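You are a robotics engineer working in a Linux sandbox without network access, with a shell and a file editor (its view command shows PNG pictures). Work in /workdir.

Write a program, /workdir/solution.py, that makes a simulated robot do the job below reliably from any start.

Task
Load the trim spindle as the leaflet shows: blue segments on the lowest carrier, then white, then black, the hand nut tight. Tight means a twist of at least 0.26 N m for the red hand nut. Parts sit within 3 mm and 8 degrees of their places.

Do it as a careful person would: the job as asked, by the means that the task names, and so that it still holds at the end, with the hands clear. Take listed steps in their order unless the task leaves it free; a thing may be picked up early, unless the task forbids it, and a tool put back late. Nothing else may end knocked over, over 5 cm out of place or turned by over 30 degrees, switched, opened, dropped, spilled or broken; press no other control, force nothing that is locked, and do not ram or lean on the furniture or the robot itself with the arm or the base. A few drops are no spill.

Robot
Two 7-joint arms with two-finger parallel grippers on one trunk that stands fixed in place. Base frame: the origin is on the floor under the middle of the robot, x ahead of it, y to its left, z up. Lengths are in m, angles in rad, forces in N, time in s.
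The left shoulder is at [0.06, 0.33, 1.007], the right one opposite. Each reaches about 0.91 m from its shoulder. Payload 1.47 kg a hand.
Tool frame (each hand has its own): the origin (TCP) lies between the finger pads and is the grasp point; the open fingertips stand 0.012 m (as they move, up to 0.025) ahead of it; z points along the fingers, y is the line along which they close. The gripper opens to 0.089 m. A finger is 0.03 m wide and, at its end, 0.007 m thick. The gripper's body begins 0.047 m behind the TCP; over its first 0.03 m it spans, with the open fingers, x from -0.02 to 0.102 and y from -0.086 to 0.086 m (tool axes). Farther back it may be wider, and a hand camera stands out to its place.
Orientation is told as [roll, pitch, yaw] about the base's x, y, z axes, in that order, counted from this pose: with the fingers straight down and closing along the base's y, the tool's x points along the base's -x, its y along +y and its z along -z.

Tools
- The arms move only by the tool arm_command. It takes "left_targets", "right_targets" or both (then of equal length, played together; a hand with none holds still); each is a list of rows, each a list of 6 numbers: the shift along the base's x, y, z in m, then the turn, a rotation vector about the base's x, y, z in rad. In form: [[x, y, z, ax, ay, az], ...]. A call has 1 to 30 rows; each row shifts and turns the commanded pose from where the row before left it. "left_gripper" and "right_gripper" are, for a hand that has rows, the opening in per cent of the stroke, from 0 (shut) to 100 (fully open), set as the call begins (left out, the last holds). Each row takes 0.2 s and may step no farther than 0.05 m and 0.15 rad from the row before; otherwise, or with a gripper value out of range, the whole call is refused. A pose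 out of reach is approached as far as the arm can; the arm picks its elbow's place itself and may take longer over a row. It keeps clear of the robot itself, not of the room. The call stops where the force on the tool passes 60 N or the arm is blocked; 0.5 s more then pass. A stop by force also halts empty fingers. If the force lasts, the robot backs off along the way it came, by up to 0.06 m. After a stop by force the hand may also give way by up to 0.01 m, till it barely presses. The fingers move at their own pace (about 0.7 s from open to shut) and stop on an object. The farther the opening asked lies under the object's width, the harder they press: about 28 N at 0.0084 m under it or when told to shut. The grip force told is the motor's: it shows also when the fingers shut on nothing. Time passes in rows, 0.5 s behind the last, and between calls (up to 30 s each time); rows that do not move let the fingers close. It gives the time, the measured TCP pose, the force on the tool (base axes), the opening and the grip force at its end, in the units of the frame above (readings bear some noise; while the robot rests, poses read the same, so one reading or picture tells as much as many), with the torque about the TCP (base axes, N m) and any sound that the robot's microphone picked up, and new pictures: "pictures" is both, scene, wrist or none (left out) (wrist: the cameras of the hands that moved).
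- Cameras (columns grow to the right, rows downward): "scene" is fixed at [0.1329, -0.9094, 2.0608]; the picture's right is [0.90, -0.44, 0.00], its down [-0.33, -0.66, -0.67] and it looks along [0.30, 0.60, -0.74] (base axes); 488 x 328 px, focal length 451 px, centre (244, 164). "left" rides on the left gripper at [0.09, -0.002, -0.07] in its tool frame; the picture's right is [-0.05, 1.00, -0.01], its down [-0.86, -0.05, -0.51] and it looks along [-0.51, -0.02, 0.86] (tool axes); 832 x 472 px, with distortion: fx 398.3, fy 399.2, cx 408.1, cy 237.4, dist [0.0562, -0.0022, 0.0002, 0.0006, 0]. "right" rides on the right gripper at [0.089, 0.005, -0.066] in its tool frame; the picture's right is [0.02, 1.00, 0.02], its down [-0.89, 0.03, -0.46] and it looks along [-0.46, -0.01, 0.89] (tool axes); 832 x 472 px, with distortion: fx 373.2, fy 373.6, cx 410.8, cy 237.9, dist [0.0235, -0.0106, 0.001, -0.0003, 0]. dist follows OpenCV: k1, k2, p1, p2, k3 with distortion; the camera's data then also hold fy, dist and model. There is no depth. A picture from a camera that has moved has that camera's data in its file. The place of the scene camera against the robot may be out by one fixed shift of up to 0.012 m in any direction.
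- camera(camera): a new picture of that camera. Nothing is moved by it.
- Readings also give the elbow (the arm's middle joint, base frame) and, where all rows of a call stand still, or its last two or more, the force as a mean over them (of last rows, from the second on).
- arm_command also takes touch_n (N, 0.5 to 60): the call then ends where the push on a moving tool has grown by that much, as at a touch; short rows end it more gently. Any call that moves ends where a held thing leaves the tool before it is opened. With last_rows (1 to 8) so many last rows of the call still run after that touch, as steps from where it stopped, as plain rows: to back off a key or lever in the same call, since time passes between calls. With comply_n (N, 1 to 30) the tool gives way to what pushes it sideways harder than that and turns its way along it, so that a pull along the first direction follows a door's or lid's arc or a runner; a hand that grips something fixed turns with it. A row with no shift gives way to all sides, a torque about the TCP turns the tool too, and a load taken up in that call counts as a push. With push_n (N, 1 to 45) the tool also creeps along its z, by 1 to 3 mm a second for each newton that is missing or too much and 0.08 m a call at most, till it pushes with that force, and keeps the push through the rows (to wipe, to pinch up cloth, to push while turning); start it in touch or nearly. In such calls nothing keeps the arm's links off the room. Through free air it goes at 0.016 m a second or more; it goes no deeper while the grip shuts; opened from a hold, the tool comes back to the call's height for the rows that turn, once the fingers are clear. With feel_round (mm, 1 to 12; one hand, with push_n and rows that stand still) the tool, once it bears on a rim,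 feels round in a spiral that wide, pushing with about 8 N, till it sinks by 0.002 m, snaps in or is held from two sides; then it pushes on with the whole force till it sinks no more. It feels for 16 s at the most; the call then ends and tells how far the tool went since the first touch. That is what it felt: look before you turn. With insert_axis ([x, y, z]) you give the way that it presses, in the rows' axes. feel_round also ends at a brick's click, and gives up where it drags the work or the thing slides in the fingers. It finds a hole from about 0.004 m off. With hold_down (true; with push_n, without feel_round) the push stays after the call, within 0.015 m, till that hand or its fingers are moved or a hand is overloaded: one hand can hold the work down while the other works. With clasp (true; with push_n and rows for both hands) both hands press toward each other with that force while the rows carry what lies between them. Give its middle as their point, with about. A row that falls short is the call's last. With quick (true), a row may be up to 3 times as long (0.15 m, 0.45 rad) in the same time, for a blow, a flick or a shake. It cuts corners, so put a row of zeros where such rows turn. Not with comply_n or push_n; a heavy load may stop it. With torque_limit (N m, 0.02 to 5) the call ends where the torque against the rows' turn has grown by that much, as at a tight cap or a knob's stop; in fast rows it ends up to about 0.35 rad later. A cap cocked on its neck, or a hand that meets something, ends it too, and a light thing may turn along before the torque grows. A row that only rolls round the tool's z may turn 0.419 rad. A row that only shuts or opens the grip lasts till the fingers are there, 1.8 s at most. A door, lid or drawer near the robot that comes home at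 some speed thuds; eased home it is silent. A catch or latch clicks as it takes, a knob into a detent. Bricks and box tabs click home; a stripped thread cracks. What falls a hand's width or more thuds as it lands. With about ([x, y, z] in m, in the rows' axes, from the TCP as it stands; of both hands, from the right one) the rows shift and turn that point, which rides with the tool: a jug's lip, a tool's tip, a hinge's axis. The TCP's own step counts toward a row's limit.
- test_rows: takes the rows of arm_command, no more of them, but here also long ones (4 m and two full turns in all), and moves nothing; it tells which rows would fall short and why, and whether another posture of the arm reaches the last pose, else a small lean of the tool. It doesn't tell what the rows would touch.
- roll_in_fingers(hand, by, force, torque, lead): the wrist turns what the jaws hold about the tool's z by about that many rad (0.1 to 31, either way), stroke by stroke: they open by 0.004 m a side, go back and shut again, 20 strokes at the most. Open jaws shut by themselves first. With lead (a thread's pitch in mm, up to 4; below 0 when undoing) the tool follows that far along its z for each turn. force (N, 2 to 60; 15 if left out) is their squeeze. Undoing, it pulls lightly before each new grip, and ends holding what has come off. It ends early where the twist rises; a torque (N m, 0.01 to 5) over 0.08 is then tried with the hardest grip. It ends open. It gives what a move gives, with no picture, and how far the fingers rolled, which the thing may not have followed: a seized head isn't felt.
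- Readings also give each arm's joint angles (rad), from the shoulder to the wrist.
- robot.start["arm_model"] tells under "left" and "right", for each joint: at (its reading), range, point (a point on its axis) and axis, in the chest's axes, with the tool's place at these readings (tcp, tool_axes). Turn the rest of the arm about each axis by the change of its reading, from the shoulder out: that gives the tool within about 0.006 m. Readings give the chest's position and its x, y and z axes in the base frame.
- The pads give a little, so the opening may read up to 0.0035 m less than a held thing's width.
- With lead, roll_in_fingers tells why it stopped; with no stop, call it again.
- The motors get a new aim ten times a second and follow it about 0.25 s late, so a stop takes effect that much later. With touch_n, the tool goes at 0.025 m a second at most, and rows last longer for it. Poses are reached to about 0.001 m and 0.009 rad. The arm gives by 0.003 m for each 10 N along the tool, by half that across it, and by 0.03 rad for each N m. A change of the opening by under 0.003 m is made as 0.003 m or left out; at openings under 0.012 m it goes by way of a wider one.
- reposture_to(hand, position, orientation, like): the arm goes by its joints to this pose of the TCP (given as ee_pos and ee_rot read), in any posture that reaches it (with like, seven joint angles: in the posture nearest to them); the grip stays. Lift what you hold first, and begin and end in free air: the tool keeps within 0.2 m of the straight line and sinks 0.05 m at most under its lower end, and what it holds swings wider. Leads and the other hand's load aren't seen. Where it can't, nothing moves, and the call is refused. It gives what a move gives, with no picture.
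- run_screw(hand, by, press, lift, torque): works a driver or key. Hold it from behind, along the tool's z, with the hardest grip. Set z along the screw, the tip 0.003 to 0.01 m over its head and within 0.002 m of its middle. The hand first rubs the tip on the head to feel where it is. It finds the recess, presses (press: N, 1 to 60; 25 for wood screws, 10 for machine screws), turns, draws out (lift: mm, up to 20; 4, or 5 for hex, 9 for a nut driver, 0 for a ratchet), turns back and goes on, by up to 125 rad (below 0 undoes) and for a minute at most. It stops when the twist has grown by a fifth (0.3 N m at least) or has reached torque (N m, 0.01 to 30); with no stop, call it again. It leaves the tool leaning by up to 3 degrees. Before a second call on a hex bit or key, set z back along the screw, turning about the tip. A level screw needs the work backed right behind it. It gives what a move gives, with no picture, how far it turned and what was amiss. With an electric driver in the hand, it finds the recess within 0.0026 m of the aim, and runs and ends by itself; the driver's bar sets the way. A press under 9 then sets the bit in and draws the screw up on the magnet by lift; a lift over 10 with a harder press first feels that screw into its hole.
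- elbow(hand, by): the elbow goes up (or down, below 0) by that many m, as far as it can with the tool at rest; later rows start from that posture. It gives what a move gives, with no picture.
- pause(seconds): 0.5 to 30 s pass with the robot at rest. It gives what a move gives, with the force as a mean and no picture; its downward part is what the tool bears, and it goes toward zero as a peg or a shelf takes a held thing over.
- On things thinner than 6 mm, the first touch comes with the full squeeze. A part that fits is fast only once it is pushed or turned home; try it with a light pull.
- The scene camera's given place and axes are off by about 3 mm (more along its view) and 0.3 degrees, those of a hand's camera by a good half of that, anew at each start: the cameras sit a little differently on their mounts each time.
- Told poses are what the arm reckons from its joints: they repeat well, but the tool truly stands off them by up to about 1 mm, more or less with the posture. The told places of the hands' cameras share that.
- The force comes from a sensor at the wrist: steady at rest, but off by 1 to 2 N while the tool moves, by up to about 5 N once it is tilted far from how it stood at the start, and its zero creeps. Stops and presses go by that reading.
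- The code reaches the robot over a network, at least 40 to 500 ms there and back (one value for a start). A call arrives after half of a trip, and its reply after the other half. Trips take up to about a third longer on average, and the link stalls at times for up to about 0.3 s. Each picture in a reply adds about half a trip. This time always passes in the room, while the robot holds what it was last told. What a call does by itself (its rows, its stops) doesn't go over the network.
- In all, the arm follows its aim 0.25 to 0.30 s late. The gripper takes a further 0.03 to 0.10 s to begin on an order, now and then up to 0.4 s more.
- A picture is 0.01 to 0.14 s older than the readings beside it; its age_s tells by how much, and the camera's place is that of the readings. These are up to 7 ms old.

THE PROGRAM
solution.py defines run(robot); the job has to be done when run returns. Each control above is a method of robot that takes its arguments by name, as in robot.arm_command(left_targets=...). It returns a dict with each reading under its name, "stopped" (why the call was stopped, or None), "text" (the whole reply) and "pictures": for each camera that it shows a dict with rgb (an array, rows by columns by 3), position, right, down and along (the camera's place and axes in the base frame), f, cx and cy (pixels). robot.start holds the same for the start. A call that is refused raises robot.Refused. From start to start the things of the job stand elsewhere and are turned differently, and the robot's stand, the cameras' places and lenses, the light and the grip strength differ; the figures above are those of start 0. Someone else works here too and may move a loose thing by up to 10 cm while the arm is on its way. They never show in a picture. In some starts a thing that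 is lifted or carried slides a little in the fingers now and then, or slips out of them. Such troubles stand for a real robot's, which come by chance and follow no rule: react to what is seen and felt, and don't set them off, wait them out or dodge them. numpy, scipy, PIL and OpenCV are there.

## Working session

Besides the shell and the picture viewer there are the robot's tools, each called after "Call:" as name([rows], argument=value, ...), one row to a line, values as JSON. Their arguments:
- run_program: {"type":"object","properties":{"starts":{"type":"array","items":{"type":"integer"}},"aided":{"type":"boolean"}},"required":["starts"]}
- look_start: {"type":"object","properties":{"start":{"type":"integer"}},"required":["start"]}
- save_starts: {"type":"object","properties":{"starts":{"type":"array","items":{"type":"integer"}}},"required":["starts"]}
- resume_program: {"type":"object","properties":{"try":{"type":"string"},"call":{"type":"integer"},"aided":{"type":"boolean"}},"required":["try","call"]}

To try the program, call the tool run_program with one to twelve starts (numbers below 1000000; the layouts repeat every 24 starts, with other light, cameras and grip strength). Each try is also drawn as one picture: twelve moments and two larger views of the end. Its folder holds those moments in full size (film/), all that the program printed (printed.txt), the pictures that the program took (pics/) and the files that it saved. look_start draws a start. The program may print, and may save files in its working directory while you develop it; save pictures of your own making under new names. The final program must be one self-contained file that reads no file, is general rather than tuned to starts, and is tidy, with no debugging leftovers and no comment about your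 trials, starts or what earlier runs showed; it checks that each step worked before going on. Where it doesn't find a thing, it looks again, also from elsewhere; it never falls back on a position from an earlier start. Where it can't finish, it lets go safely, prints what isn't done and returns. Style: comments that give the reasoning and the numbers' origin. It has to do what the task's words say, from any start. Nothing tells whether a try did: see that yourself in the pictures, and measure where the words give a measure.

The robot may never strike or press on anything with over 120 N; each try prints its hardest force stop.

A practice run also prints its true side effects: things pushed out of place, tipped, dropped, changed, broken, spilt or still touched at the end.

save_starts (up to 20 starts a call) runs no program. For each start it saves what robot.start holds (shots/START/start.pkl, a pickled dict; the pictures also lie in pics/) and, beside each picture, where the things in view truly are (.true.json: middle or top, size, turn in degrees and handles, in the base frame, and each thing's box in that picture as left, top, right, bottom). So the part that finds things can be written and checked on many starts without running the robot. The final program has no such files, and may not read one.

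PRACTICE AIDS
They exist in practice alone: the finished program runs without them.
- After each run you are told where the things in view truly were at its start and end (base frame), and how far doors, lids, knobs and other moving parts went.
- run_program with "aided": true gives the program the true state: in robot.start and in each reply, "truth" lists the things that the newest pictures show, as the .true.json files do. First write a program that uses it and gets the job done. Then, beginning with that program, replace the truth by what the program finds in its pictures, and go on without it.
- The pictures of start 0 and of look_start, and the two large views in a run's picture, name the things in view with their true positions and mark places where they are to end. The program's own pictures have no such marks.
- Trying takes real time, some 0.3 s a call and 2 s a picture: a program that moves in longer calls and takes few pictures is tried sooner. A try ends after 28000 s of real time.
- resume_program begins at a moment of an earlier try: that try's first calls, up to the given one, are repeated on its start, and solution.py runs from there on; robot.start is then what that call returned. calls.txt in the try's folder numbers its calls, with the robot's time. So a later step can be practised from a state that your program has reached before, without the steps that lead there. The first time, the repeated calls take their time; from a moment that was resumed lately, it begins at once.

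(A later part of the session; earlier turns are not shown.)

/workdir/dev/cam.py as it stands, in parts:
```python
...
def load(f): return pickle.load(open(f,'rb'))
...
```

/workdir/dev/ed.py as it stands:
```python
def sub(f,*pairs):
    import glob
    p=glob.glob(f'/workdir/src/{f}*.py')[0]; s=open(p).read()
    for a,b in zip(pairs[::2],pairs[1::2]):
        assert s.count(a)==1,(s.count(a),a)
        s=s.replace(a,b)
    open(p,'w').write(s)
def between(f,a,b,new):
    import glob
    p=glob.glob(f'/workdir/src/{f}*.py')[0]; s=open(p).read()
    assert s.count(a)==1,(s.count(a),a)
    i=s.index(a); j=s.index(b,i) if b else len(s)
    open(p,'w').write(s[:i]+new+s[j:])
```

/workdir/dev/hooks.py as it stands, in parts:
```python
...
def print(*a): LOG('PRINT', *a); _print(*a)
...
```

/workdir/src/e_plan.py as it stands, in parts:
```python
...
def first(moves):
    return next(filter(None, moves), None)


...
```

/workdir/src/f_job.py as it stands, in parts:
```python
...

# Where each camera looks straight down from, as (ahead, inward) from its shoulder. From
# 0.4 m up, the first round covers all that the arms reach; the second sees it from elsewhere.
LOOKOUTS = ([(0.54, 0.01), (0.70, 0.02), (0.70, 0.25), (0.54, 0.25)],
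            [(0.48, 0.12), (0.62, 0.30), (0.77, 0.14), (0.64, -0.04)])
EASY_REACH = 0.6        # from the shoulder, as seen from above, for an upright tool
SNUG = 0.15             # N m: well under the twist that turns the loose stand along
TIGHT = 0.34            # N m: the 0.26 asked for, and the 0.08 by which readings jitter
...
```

```bash
cd /workdir/dev && cat > e9.py <<'EOF'
from ed import *
sub('f', '''# Where each camera looks straight down from, as (ahead, inward) from its shoulder. From
# 0.4 m up, the first round covers all that the arms reach; the second sees it from elsewhere.
LOOKOUTS = ([(0.54, 0.01), (0.70, 0.02), (0.70, 0.25), (0.54, 0.25)],
            [(0.48, 0.12), (0.62, 0.30), (0.77, 0.14), (0.64, -0.04)])
''', '''# Where each camera looks straight down from, as (ahead, inward) from its shoulder. From
# 0.4 m up, the first round covers nearly all that the arms reach. The second sees it from
# elsewhere, and also the near corners, which the fingers hide in the first.
LOOKOUTS = ([(0.54, 0.01), (0.70, 0.02), (0.70, 0.25), (0.54, 0.25)],
            [(0.48, 0.12), (0.62, 0.30), (0.77, 0.14), (0.64, -0.04), (0.50, -0.19), (0.45, -0.06)])
''')
EOF
python e9.py; cd ..; cat src/a_geometry.py
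```

```text
"""Load the trim spindle in the leaflet's order: carrier, four blue segments, carrier,
four white, carrier, four black, then the hand nut, tight.

Everything is found with the hand cameras, by fitting the parts' edges to the pictures.
A part is looked at again just before it is gripped, and once more in the fingers
together with its place. Touch and a picture tell whether it went home. What lies where
no hand can take it straight to its place is first set down somewhere handier.

Poses are 4 x 4 matrices in the base frame, lengths are in m and angles in rad.
"""
import copy
from collections import Counter, namedtuple
from contextlib import contextmanager, suppress
from functools import lru_cache
from itertools import product

import cv2
import numpy as np
from scipy import ndimage, optimize
from scipy.spatial.transform import Rotation

MM = 1e-3
DEG = np.pi / 180
QUARTER = np.pi / 2
HANDS = ("left", "right")
TIERS = ("blue", "white", "black")      # from the lowest carrier up


# ------------------------------------------------------------------------------- poses

def pose(shift=(0, 0, 0), turn=(0, 0, 0)):
    T = np.eye(4)
    T[:3, :3] = cv2.Rodrigues(np.array(turn, float))[0]
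    T[:3, 3] = shift
    return T


def yawed(angle):
    return pose(turn=(0, 0, angle))


def raised(T, height):
    return pose((0, 0, height)) @ T


def at_height(T, z):
    T = T.copy()
    T[..., 2, 3] = z
    return T


def apply(T, points):
    return np.asarray(points) @ T[:3, :3].T + T[:3, 3]


def local(T, points):
    return (np.asarray(points) - T[:3, 3]) @ T[:3, :3]


def turn_of(T):
    return Rotation.from_matrix(T[:3, :3]).as_rotvec()


def yaw_of(T):
    """The turn about the vertical that is left when any lean is taken out."""
    return np.arctan2(T[1, 0] - T[0, 1], T[0, 0] + T[1, 1])


def levelled(T):
    return pose(T[:3, 3], (0, 0, yaw_of(T)))


def tilt_of(T):
    return np.arccos(np.clip(T[2, 2], -1, 1))


def apart(A, B):
    """Distance between two poses as seen from above."""
    return np.linalg.norm((A - B)[..., :2, 3], axis=-1)


def wrap(angle, period=2 * np.pi):
    return (angle + period / 2) % period - period / 2


def unit(v):
    return v / np.maximum(np.linalg.norm(v, axis=-1, keepdims=True), 1e-12)


inv = np.linalg.inv


# ------------------------------------------------------------------- the parts' shapes
# Sizes are in mm, measured in close pictures, for a set whose stand is 120 mm across.
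# The whole set comes some per cent larger or smaller; that scale is found at run time.
# An edge is a row of samples, each with its place and its direction.

def polar(r, angle, z):
    return r * np.cos(angle), r * np.sin(angle), z


def arc(r, z, count, half=np.pi):
    a = half * ((np.arange(count) + 0.5) * 2 / count - 1)
    return np.c_[r * np.cos(a), r * np.sin(a), 0 * a + z, -np.sin(a), np.cos(a), 0 * a]


def line(p, q, count=5):
    p, q = np.array(p, float), np.array(q, float)
    along = np.linspace(0.15, 0.85, count)[:, None]     # corners blur, so they are left out
    return np.c_[p + (q - p) * along, np.tile(unit(q - p), (count, 1))]


def square(half, z):
    corners = [polar(half * 2 ** 0.5, (k + 0.5) * QUARTER, z) for k in range(5)]
    return np.vstack([line(p, q) for p, q in zip(corners, corners[1:])])


# A segment is a band 10.9 wide round a radius of 52.1. Its end faces stand at 31 degrees
# to its middle and 2.65 off its centre, which lies 47.9 behind the outer corners.
BAND_RADIUS, BAND_HALF, END_ANGLE, END_OFFSET, BAND_CENTRE = 52.1, 5.45, 31 * DEG, 2.65, -47.9


def on_band(angle, z, outward=0.0):
    return np.add(polar(BAND_RADIUS + outward, angle, z), (BAND_CENTRE, 0, 0))


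def band_corners(grown):
    """The inner and outer corner: angle, and distance from the band's middle line."""
    return [(END_ANGLE + np.arcsin((END_OFFSET + grown) / (BAND_RADIUS + out)), out)
            for out in (-BAND_HALF - grown, BAND_HALF + grown)]


def band(grown, z):
    corners = band_corners(grown)
    sides = np.vstack([arc(BAND_RADIUS + out, z, 16, 0.95 * a) for a, out in corners])
    sides[:, 0] += BAND_CENTRE
    ends = [line(*[on_band(s * a, z, out) for a, out in corners]) for s in (1, -1)]
    return np.vstack([sides, *ends])


def outside_band(x, y):
    r, angle = np.hypot(x - BAND_CENTRE, y), np.arctan2(abs(y), x - BAND_CENTRE)
    return np.maximum(abs(r - BAND_RADIUS) - BAND_HALF, r * np.sin(angle - END_ANGLE) - END_OFFSET)


def fourfold(edges):
    return np.vstack([apply(yawed(k * QUARTER), edges.reshape(-1, 3)).reshape(-1, 6)
                      for k in range(4)])


class Segment:
    """Origin: on the underside, midway between the outer corners; x points outward."""
    name = "segment"
    radius, height, grip_width = 33.0, 12.9, 63.0
    outline_z, period = 11.25, 2 * np.pi    # both its flat sides have a chamfer
    rolls = (0, 50, -50, 90, -90)           # degrees about y at which it comes to rest
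    rounds = []
    edges = np.vstack([band(-0.95, 0), band(0, 1.65), band(0, 11.25), band(-0.95, 12.9)]
                      + [line(on_band(s * a, 0, out), on_band(s * a, 12.9, out))
                         for a, out in band_corners(0) for s in (1, -1)])
    skin = np.array([on_band(a * DEG, 12.9) for a in range(-28, 29, 4)])
    core = skin * (1, 1, 0.5)
    chamfer = band(-0.6, 12.35)[:, :3]
    # Two rings close round it, so that from any side one of them isn't hidden by it.
    halo = np.array([band(5, z)[:, :3] for z in (0, 12)])

    @staticmethod
    def inside(x, y, z):
        chamfer = np.interp(z, (0, 1.65, 11.25, 12.9), (0.95, 0, 0, 0.95))
        return (z > 0) & (z < 12.9) & (outside_band(x, y) < -chamfer)


class Carrier:
    """A plate with four pockets, each a segment's band grown by its play, and a round hub
    with a square bore."""
    name = "carrier"
    radius, height, grip_width = 61.9, 32.0, 30.0
    outline_z, period = 6.1, QUARTER
    pocket, play = (44.45, 0, 3.1), 1.2     # where the origin of a seated segment lies
    rolls = (0,)
    rounds = [(14.75, 6.1, 31.2)]
    edges = np.vstack([arc(61.9, 0, 72), arc(61.9, 6.1, 96), arc(14.6, 6.1, 24),
                       arc(14.95, 31.2, 32), square(6.4, 31.2),
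                       fourfold(np.vstack([band(play, 3), band(play, 0)]) + (*pocket, 0, 0, 0))])
    skin = arc(34, 6.1, 24)[:, :3]
    core = skin * (1, 1, 0.5)

    @staticmethod
    def inside(x, y, z):
        r, out, aside = np.hypot(x, y), np.maximum(abs(x), abs(y)), np.minimum(abs(x), abs(y))
        in_pocket = outside_band(out - Carrier.pocket[0], aside) < Carrier.play
        plate = (r < 61.9) & (z < np.where(in_pocket, 3.1, 6.1))
        return (z > 0) & (plate | (r < 14.55) & (z < 31.2)) & (out > 6.4)


class Stand:
    """A chamfered foot, a square post with a chamfered end, and an M8 stud."""
    name = "stand"
    radius, height, grip_width = 60.0, 126.0, 12.0
    outline_z, period = 12.0, QUARTER
    foot, shoulder = 16.0, 110.0
    rounds = [(3.8, 110, 125)]
    edges = np.vstack([arc(60, 0, 64), arc(60, 12, 80), arc(56, 16, 48), square(6, 16),
                       square(6, 108), square(4.1, 110), arc(3, 126, 10)]
                      + [line((x, y, 8), (x, y, 120), 24) for x in (6, -6) for y in (6, -6)])
    skin = arc(42, 16, 24)[:, :3]

    @staticmethod
    def inside(x, y, z):
        r = np.hypot(x, y)
        foot = (z < 16) & (r < np.interp(z, (12, 16), (60, 56)))
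        post = (z < 110) & (np.maximum(abs(x), abs(y)) < np.interp(z, (108, 110), (6, 4.1)))
        stud = (z < 126) & (r < np.interp(z, (125, 126), (3.75, 3)))
        return (z > 0) & (foot | post | stud)


class Nut:
    """A faceted knob, taken as round, on a narrower collar."""
    name = "nut"
    radius, height, grip_width = 18.4, 20.0, 37.0
    outline_z, period = 20.0, None
    pitch = 1.25                        # M8
    rolls = (0, 55, 90, 180)            # on its collar, aslant, on its rim, on its head
    rounds = [(18.4, 9, 20)]
    edges = np.vstack([arc(18.4, 20, 56), arc(18.4, 9, 42), arc(4.15, 20, 20),
                       arc(12.05, 0, 28), arc(4.15, 0, 20)])
    skin = arc(11, 20, 12)[:, :3]
    core = skin * (1, 1, 0.5)

    @staticmethod
    def inside(x, y, z):
        r = np.hypot(x, y)
        return (z > 0) & (z < 20) & (r > 4.15) & (r < np.where(z > 9, 18.35, 12))


class Fingertips:
    """The outline that the fully open fingers show their camera, in the tool frame."""
    radius, height, middle = 55.0, 12.0, (0, 0, 11)
    rounds = []
    edges = np.vstack([edge for s in (1, -1) for edge in (
        line((-14, s * 44.4, 11.27), (14, s * 44.4, 11.27), 12),
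        line((15, s * 46.2, 11.07), (15, s * 52, 11.07), 6),
        line((15, s * 51.96, -2), (15, s * 51.96, 12), 8),
        line((-14.58, s * 44.4, -18), (-14.58, s * 44.4, 10), 10))])

    @staticmethod
    def inside(x, y, z):
        return np.zeros(x.shape, bool)


def name_of(kind):
    shape, colour = kind
    return f"{colour} segment" if shape is Segment else shape.name


class Part:
    def __init__(self, shape, T, scale, colour=None):
        self.shape, self.T, self.scale, self.colour = shape, T, scale, colour
        self.seen_from = np.inf         # the distance of the closest look at it
        self.support = 1.0              # how well the best picture has borne it out
        self.astray = False             # it has fallen, and not upright onto the bench

    @property
    def kind(self):
        return self.shape, self.colour

    def __str__(self):
        return name_of(self.kind)

    def at(self, T):
        return Part(self.shape, T, self.scale, self.colour)

    def size(self, nominal_mm):
        return np.multiply(nominal_mm, self.scale * MM)

    def points(self, nominal_mm):
        return apply(self.T, self.size(nominal_mm))

    def middle(self):
        return self.points((0, 0, self.shape.outline_z))

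    def hull(self):
        """Points all over the part, for checking clearances."""
        return self.points(np.vstack([self.shape.edges[:, :3], self.shape.skin]))

    def bottom(self):
        return self.hull()[:, 2].min()

    def roll(self):
        """How far it has rolled over about its y axis, which for a segment is its chord."""
        return np.arctan2(-self.T[2, 0], self.T[2, 2])

    def overturned(self):
        return bool(abs(self.roll()) > 30 * DEG)

    def unrolled(self):
        """The pose, in the part's frame, that it would have in its place without that roll."""
        T = self.T @ pose(self.size((0, 0, self.shape.height / 2)), (0, -self.roll(), 0))
        T = levelled(T) if self.overturned() else T
        return inv(self.T) @ T @ pose((0, 0, local(T, self.hull())[:, 2].min()))

    def surround(self):
        """A ring of points on the bench, outside the part's own shadow."""
        return self.points(arc(self.shape.radius + 16, 0, 48)[:, :3])

    def contains(self, points):
        p = local(self.T, points) / self.size(1)
        near = ((abs(p[..., 0]) < self.shape.radius) & (abs(p[..., 1]) < self.shape.radius)
                & (p[..., 2] < self.shape.height))
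        near[near] = self.shape.inside(*p[near].T)
        return near


# -------------------------------------------------------------------- the hand's shape

STROKE = 0.0888
DOWN = pose(turn=(0, np.pi, 0))         # the tool's axes at roll = pitch = yaw = 0


def fingertip(opening):
    """How far the tips stand ahead of the TCP. They swing on links of 55 mm, which gives
    the 12 mm (open) and 25 mm (at the most) that the robot's data name."""
    return np.sqrt(0.055 ** 2 - (opening / 2 - 0.0091) ** 2) - 0.030


def hand_boxes(opening):
    """The hand as boxes (low corner, high corner) in the tool frame, from the robot's data
    and from pictures that one hand took of the other. The first six move with the jaws."""
    half, tip = opening / 2 / MM, fingertip(opening) / MM
    jaw = [((-15, half, tip - 15), (15, half + 7.5, tip)),                  # fingertip
           ((-16, half, tip - 45), (16, half + 13, tip - 15)),              # finger
           ((-16, half - 3, tip - 100), (16, half + 50, tip - 42))]         # links
    mirrored = [((a[0], -b[1], a[2]), (b[0], -a[1], b[2])) for a, b in jaw]
    fixed = [((-23, -52, -78), (33, 52, -47)),                              # palm
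             ((-38, -52, -160), (42, 52, -78)),                             # body
             ((-52, -18, -118), (-28, 18, -75)),                            # box on its back
             ((33, -10, -125), (70, 10, -80)),                              # camera's arm
             ((65, -24, -100), (110, 24, -54)),                             # camera
             ((-55, -55, -290), (55, 55, -160))]                            # wrist
    return np.array(jaw + mirrored + fixed) * MM


@lru_cache
def hand_points(opening):
    """Points all over those boxes, so close that not even the stud could pass between."""
    points = []
    for low, high in hand_boxes(opening):
        ticks = [np.linspace(a, b, 2 + int((b - a) / 0.011)) for a, b in zip(low, high)]
        grid = np.stack(np.meshgrid(*ticks), axis=-1).reshape(-1, 3)
        points.append(grid[((grid == low) | (grid == high)).any(1)])
    return np.vstack(points)


def gap_to_boxes(points, boxes):
    """Each point's distance from the nearest box, along the axes; below 0 inside one."""
    gap = np.full(points.shape[:-1], np.inf)
    for low, high in boxes:
        off = np.maximum(low - points, points - high)
        gap = np.minimum(gap, np.maximum(np.maximum(off[..., 0], off[..., 1]), off[..., 2]))
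    return gap
```

```bash
cd /workdir && cat src/e_plan.py; cat dev/build.py
```

```text
# ---------------------------------------------------------------------------- planning

class Grip:
    """A way to hold a part: the tool's pose T in the part's frame. The jaws close across
    `point` (nominal mm), where the fingertips end. The tool may lean about the closing
    line, which reaches farther; above 0 it leans away from its camera's side."""

    def __init__(self, part, point, yaw, width, lean, aside=None, twist=0.0, room=14):
        if aside is None:               # the tips' low corner dips a little under the point
            dip = min(2.8, point[2] - 2.2)
            aside = -np.sign(lean) * max(0, 15 - dip / max(abs(np.sin(lean)), 0.01))
        self.lean, self.twist, self.width = lean, twist, float(part.size(width))
        self.opening = (self.width + 25 * MM * abs(np.sin(twist))) / np.cos(twist) + room * MM
        at = part.unrolled() @ pose(part.size(point), (0, 0, yaw))
        tool = pose(turn=(0, lean, 0)) @ DOWN @ pose((-aside * MM, 0, -fingertip(self.width)))
        self.T = at @ tool
        # Jaws that come at a twist turn the part square to themselves as they close.
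        self.approach = at @ yawed(twist) @ tool

    @property
    def points(self):
        return np.vstack([hand_points(self.opening), hand_points(self.width)])


# How high on each part the fingertips end: over the pocket's rim (3.3), over the plate,
# on the knob, and as low on the post as the palm allows.
TIP_HEIGHT = {Segment: 5.6, Carrier: 14, Nut: 6, Stand: 64}


def slidings(held):
    """A held part as it is, and as it would be on its way out between the fingertips."""
    depth = held.shape.height - TIP_HEIGHT[held.shape]
    return [held.at(raised(held.T, z * MM)) for z in np.arange(0, depth - 1.5, 6)]


def seating_grips(part, fine=False):
    """The grips in which a part can go to its seat. A fine choice has more of them."""
    point, width = (0, 0, TIP_HEIGHT[part.shape]), part.shape.grip_width
    if part.shape is Segment:
        # End to end, with the camera outside, or the hand would meet the post; on the
        # lowest carrier it even has to lean away from it. The fingers stand 5 mm
        # outward, to pass the neighbouring segments.
        return [Grip(part, point, np.pi, width, lean * DEG, aside=-5) for lean in (0, -9)]
    return [Grip(part, point, yaw * DEG, width, 0) for yaw in range(0, 360, 15 if fine else 30)]


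def holds(part, fine=False):
    """Where a part can be gripped: point, yaw, width and twist."""
    z, flat = TIP_HEIGHT[part.shape], not part.overturned()
    if part.shape is not Segment:
        on_rim = abs(np.sin(part.roll())) > 0.5
        step = 90 if part.shape is Stand else 180 if on_rim else 15 if fine else 30
        heights = (z, 86) if part.shape is Stand else (z,)      # over a second carrier's hub
        for height, yaw in product(heights, range(0, 360, step)):
            yield (0, 0, height), yaw * DEG, part.shape.grip_width, 0
        return
    slants = (list(product((0, 18, -18), (0, 25, -25, 38, -38, 50, -50))) if fine
              else [(0, 0), (18, 0), (-18, 0), (18, 25), (-18, -25)])
    for side in (90, -90):
        # End to end; on its round back, one end is under 5 mm high. Or across the band,
        # whose curve adds 2 mm to its width.
        yield (0, 0, z if flat or part.roll() < 0 else 2.2), (90 + side) * DEG, Segment.grip_width, 0
        for at, twist in slants:
            yield (on_band(at * DEG, z, -1) * (flat, 1, 1), (at * flat + side) * DEG,
                   2 * BAND_HALF + 2, twist * DEG)


def carrying_grips(part, fine=False):
    """The grips in which a part can be moved about the bench, the plainest first. The arm
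    reaches farthest with the tool leaning by about 45 degrees."""
    leans = (0, 20, -20, 35, -35, 48) + fine * (39, -39, 42, -42, 45, 55)
    grips = [Grip(part, point, yaw, width, lean * DEG, twist=twist)
             for point, yaw, width, twist in holds(part, fine) for lean in leans]
    return sorted(grips, key=lambda grip: abs(grip.lean) + 2 * abs(grip.twist) - grip.width)


def narrow_grips(part):
    """More grips, for a part that is hemmed in: the jaws barely open, and off its middle."""
    return [Grip(part, point, yaw, width, lean * DEG, aside, room=7)
            for lean, aside in ((0, 0), (0, 10), (0, -10), (10, 5), (10, -10), (-10, 10), (-10, -5),
                                (22, -3), (-22, 3), (35, None), (-35, None))
            for point, yaw, width, twist in holds(part) if not twist]


def off_upright(part, T):
    """How far a part in this pose is from standing properly. A segment's two faces are alike."""
    return abs(wrap(tilt_of(T), np.pi)) if part.shape is Segment else tilt_of(T)


def rightings(part, grip):
    """Ways to let an overturned part go, relative to its upright place. The hand can't lean
    enough to right it fully, but it need only be rolled past the point where it tips: 30
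    degrees for a segment on edge, 66 for the nut on its head. The fingers' corners need
    12 mm under it."""
    lying = inv(part.unrolled())
    turn = 50 * DEG if part.shape is Segment else min(80 * DEG, tilt_of(lying) - 20 * DEG)
    for angle in (turn, -turn) * part.overturned():
        T = pose(turn=angle * (lying @ grip.T)[:3, 1]) @ lying
        if (off_upright(part, T) < off_upright(part, lying) - turn / 2
                and tilt_of(T @ grip.T @ DOWN) < 62 * DEG):
            yield raised(T, max(0.012, -part.at(T).bottom()))


def first(moves):
    return next(filter(None, moves), None)


def poses_at(places, z, yaws):
    """Level poses for every place (first axis) and yaw (second axis)."""
    T = np.tile([pose((0, 0, z), (0, 0, yaw)) for yaw in yaws], (len(places), 1, 1, 1))
    T[..., :2, 3] = places[:, None]
    return T


def off_line(points, a, b):
    """The points' distances from the stretch between a and b, as seen from above."""
    along = ((points - a) * (b - a)).sum(-1) / (((b - a) ** 2).sum(-1) + 1e-9)
    return np.linalg.norm(points - a - along.clip(0, 1)[..., None] * (b - a), axis=-1)


# A part goes either to a seat (relative to the top part) or to a place on the bench.
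Move = namedtuple("Move", "part hand grip seat place")


class Planner:
    """Chooses the next move. A bold planner uses the arms' last reserve, passes closer by
    the parts, reaches over the leaflet, and gives a second try to what has failed."""
    AMPLE = 28                          # mm of reach to spare at a place of our own choosing

    def __init__(self, scene, hands, bold):
        self.scene, self.hands, self.bold = scene, hands, bold
        self.spare, self.margin = (3, 3 * MM) if bold else (16, 5 * MM)
        self.slope = Obstacles.GENTLE if bold else Obstacles.STEEP

    def obstacles(self, without, margin=None, slope=None):
        parts = [part for part in self.scene.parts if part not in without]
        return Obstacles(self.scene, parts, margin or self.margin, slope or self.slope)

    def reaches(self, hand, T, spare):
        """Whether the hand can come down on these tool poses from aloft."""
        way = np.array([self.scene.overlooking(T), at_height(T, self.scene.aloft), T])
        return hand.reaches(way, spare).all(0)

    def takes(self, part, choices, ignored=()):
        """Of pairs of hand and grip, those that can take the part where it lies."""
        obstacles = self.obstacles([part, *ignored])
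        return [(hand, grip) for hand, grip in choices for T in [part.T @ grip.approach]
                if self.reaches(hand, T, self.spare) and obstacles.admit(hand, T, grip.points)
                and self.scene.failures(T) <= self.bold]

    def squeezes_in(self, part):
        """The same for a part that is hemmed in, going by its neighbours' true shapes."""
        near = [other for other in self.scene.parts
                if other is not part and apart(other.T, part.T) < 0.15]
        points = np.vstack([other.hull() for other in [self.scene.stand, *near]])
        points = points[:, None] - np.arange(0, 0.06, 0.015)[:, None] * (0, 0, 1)   # the way down
        gaps = {grip: gap_to_boxes(local(part.T @ grip.T, points), np.vstack(
                    [hand_boxes(grip.opening), hand_boxes(grip.width + 2 * MM)[:6]])).min()
                for grip in narrow_grips(part)}
        roomy = sorted((grip for grip in gaps if gaps[grip] > 0),
                       key=lambda grip: -min(gaps[grip], 2.5 * MM))
        return self.takes(part, self.either_hand(roomy), near)

    def either_hand(self, grips):
        return [(hand, grip) for grip in grips for hand in self.hands]

    def seatings(self, part):
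        """For each pair of hand and grip, the seats that it can put a wanted part in."""
        scene, (_, seats) = self.scene, self.scene.wanted()
        if part.shape is not Segment:   # the others fit four ways round
            seats = [seats[0] @ yawed(k * QUARTER) for k in range(4)]
        around = [scene.stand] * (part.shape is not Segment)
        obstacles = self.obstacles([*scene.stack, *around], 4 * MM, Obstacles.GENTLE)
        choices = self.either_hand(seating_grips(part, self.bold))
        return {(hand, grip): fitting for hand, grip in choices
                if (fitting := [seat for seat in seats for T in [scene.top.T @ seat @ grip.T]
                                if self.reaches(hand, T, self.spare)
                                and obstacles.admit(hand, T, grip.points)])}

    def effort(self, move):
        """Short ways and little turning are best, and a hand that is out already."""
        A, B = move.part.T @ move.grip.T, self.scene.top.T @ move.seat @ move.grip.T
        now, first, second = move.hand.posture(np.array([move.hand.T, A, B]))[2]
        turning = abs(now - first) + 2 * abs(first - second) + abs(second)
        return (apart(A, B) + 0.03 * turning + abs(move.grip.lean) + 0.1 * move.hand.parked
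                + self.scene.failures(B))

    def wanted_parts(self):
        kind, _ = self.scene.wanted()
        parts = [part for part in self.scene.loose if part.kind == kind and not part.astray]
        return sorted(parts, key=lambda part: apart(part.T, self.scene.stand.T))

    def strays(self):
        return [part for part in self.scene.loose if part.astray]

    def tidy_one(self):
        """Set a part that has gone astray down properly."""
        return first(self.put_aside(part) for part in self.strays())

    def seat_one(self):
        """The easiest move that takes a part straight to its seat."""
        parts = self.wanted_parts()
        seatings = parts and self.seatings(parts[0])
        moves = [Move(part, hand, grip, seat, None) for part in parts
                 for hand, grip in self.takes(part, seatings) for seat in seatings[hand, grip]]
        return min(moves, key=self.effort, default=None)

    def ready_one(self):
        """Set a part down where it can be taken straight to its seat."""
        parts = self.wanted_parts()
        takers = parts and list(self.seatings(parts[0]))
        return takers and first(self.shift(part, takers) for part in parts)

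    def make_room(self):
        """When no wanted part can be brought on: put one, or else a neighbour, elsewhere."""
        wanted = self.wanted_parts() + self.strays()
        nearest = sorted(self.scene.loose, key=lambda a: min(apart(a.T, b.T) for b in wanted))
        return first(self.put_aside(part, *[(other.T, other.T) for other in [part, *wanted]])
                     for part in nearest)

    def put_aside(self, part, *keep_off):
        """Move a part to where it is easy to take, well off some stretches between poses."""
        return self.shift(part, self.either_hand(seating_grips(part.at(np.eye(4)))[::3]), keep_off)

    def free_spots(self, part, turns, keep_off):
        """Poses in which the part could lie, 20 mm from the bench's edge and from strange
        things, and well off some stretches. Near and roomy ones come first."""
        scene = self.scene
        radius, area = part.size(part.shape.radius), scene.work_area()
        others = covered([other for other in scene.parts if other is not part], 0)
        places, inside, room = (a[::8, ::8] for a in (
            MAP, depth_in(area) - radius, depth_in(area & ~others) - radius))
        # A segment is slim, and fits where its circle would not.
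        good = (inside > 0.015) & (room > (-0.012 if part.shape is Segment else 0.006))
        for A, B in keep_off:           # 30 mm more than the stand would need there
            good &= off_line(places, A[:2, 3], B[:2, 3]) > radius + 0.09
        spots = poses_at(places[good], scene.bench, yaw_of(part.T) + turns)
        cost = apart(spots, part.T) + 0.02 * abs(turns) - 4 * room[good, None].clip(None, 0.025)
        return spots.reshape(-1, 4, 4)[np.argsort(cost, axis=None)]

    def shift(self, part, takers, keep_off=()):
        """Move a part to a free place from which one of the takers can take it."""
        givers = self.takes(part, self.either_hand(carrying_grips(part, self.bold)))
        if self.bold and not givers:
            givers = self.squeezes_in(part)
        spots = self.free_spots(part, np.arange(-180, 180, 30) * DEG,
                                [(self.scene.stand.T, self.scene.stand.T), *keep_off])
        taken = np.transpose([self.reaches(hand, spots @ grip.T, self.AMPLE)
                              for hand, grip in takers])
        spots, taken = spots[taken.any(1)], taken[taken.any(1)]
        obstacles = self.obstacles([part], self.margin + 5 * MM)
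        # What can't be righted from where it lies is moved as it is, to where there is more room.
        plain = inv(part.unrolled()) if part.overturned() else pose((0, 0, 0.015 * abs(part.roll())))
        ways = [(hand, grip, release) for hand, grip in givers for release in rightings(part, grip)]
        for hand, grip, release in ways + [(hand, grip, plain) for hand, grip in givers]:
            points = np.vstack([grip.points, part.at(inv(grip.T)).hull()])
            tools = raised(spots @ release @ grip.T, 2 * MM)
            untried = self.scene.failures(tools) == 0
            for i in np.flatnonzero(self.reaches(hand, tools, 16) & untried)[:200]:
                if obstacles.admit(hand, tools[i], points) and any(
                        able and obstacles.admit(taker, spots[i] @ hold.T, hold.points)
                        for able, (taker, hold) in zip(taken[i], takers)):
                    return Move(part, hand, grip, None, spots[i] @ release)
        return None

    def resting_place(self, hand):
        """The nearest good place for the part that a hand holds, just as it holds it."""
        scene, part = self.scene, hand.held.at(hand.T @ hand.held.T)
        release = inv(at_height(levelled(part.T), part.bottom())) @ part.T
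        obstacles = self.obstacles([], 6 * MM)
        points = np.vstack([hand_points(hand.read("width") + 8 * MM), hand.held.hull()])
        for keep_off in [scene.stand.T, *scene.mishaps[-1:]], []:
            turns = np.arange(-90, 91, 45) * DEG
            places = self.free_spots(part, turns, [(T, T) for T in keep_off]) @ release
            tools = places @ inv(hand.held.T)
            for i in np.flatnonzero(self.reaches(hand, tools, 10)):
                if obstacles.admit(hand, raised(tools[i], 6 * MM), points):
                    return places[i]
        raise Setback(f"there is no room to set the {part} down")

    def pocket_tools(self, stands):
        """For poses of the stand, and each pocket of its lowest carrier: grips and tool poses."""
        stand = self.scene.stand
        pocket = raised(pose(stand.size(Carrier.pocket)), stand.size(Stand.foot))
        grips = seating_grips(Part(Segment, pocket, stand.scale))
        return [[(grip, stands @ yawed(k * QUARTER) @ pocket @ grip.T) for grip in grips]
                for k in range(4)]

    def served(self, stands, spare):
        """For poses of the stand, whether some hand reaches each of its pockets."""
        return np.all([np.any([np.all([self.reaches(hand, T, spare) for _, T in tools], 0)
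                               for hand in self.hands], 0)
                       for tools in self.pocket_tools(stands)], 0)

    def unhindered(self, stand, obstacles):
        return all(obstacles.admit(self.hands[0], T, grip.points) or
                   obstacles.admit(self.hands[1], T, grip.points)
                   for tools in self.pocket_tools(stand) for grip, T in tools)

    def stand_move(self):
        """A move toward having the stand where the hands can get all round it; None if it
        is there. It is slid no farther than it has to be, once its way is cleared."""
        scene, T = self.scene, self.scene.stand.T
        spare, margin = (2, 4 * MM) if scene.stack else (18, 8 * MM)
        if self.served(T, spare) and self.unhindered(
                T, self.obstacles(scene.parts, margin, Obstacles.GENTLE)):
            return None
        places = MAP[::4, ::4][(depth_in(scene.work_area()) > 0.075)[::4, ::4]]
        places = places[np.linalg.norm(places - T[:2, 3], axis=1) < 0.22]
        turns = np.arange(-25, 26, 12.5) * DEG
        goals = poses_at(places, scene.bench, yaw_of(T) + turns)
        in_way = np.transpose([off_line(part.hull()[::5, None, :2], T[:2, 3], places).min(0)
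                               < scene.stand.size(Stand.radius + 8) for part in scene.loose])
        # Clearing a part away counts like sliding the stand farther by the part's radius.
        clearing = in_way @ [part.size(part.shape.radius) for part in scene.loose]
        cost = np.where(self.served(goals, self.AMPLE),
                        apart(goals, T) + 0.02 * abs(turns) + clearing[:, None], np.inf)
        handle = scene.top if len(scene.carriers) == len(TIERS) else scene.stand
        obstacles = self.obstacles([scene.stand, handle], slope=Obstacles.GENTLE)
        holders = [(hand, grip) for hand, grip in self.either_hand(carrying_grips(handle))
                   for tool in [handle.T @ grip.T] if self.reaches(hand, tool, 8)
                   and obstacles.admit(hand, tool, grip.points) and scene.failures(tool) < 2]
        obstacles = self.obstacles(scene.parts, 14 * MM, Obstacles.GENTLE)
        for index in np.argsort(cost, axis=None)[:min(300, np.isfinite(cost).sum())]:
            i, j = np.unravel_index(index, cost.shape)
            place = goals[i, j] @ inv(T) @ handle.T
            holder = next(((hand, grip) for hand, grip in holders
                           if self.reaches(hand, place @ grip.T, 8) and np.ptp(
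                               hand.posture(np.array([handle.T, place]) @ grip.T)[2]) < 2), None)
            if holder and self.unhindered(goals[i, j], obstacles):
                if not in_way[i].any():
                    return Move(handle, *holder, None, place)
                for k in np.flatnonzero(in_way[i]):
                    if move := self.put_aside(scene.loose[k], (T, goals[i, j])):
                        return move
        return None
import sys,glob,re
src='\n\n'.join(open(f).read() for f in sorted(glob.glob('/workdir/src/*.py')))
if 'final' in sys.argv:
    src=''.join(l for l in src.splitlines(True) if not re.match(r'\s*LOG\(',l))
else:
    src+='\n\n'+open('/workdir/dev/hooks.py').read()
    for a in sys.argv[1:]: src+='\n\n'+open(a).read()
open('/workdir/solution.py','w').write(src); compile(src,'solution.py','exec'); print(len(src.splitlines()),'lines')
```

```bash
cd /workdir && python dev/build.py && python - <<'EOF'
import pickle
for s in (0,5,29):
    st=pickle.load(open(f'/workdir/shots/{s}/start.pkl','rb')); print([k for k in st if not k.startswith(('left','right'))])
EOF
```

```text
2176 lines
['stopped', 'text', 'clock', 'chest position', 'chest axes', 'pictures', 'arm_model']
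['stopped', 'text', 'clock', 'chest position', 'chest axes', 'pictures', 'arm_model']
['stopped', 'text', 'clock', 'chest position', 'chest axes', 'pictures', 'arm_model']
```

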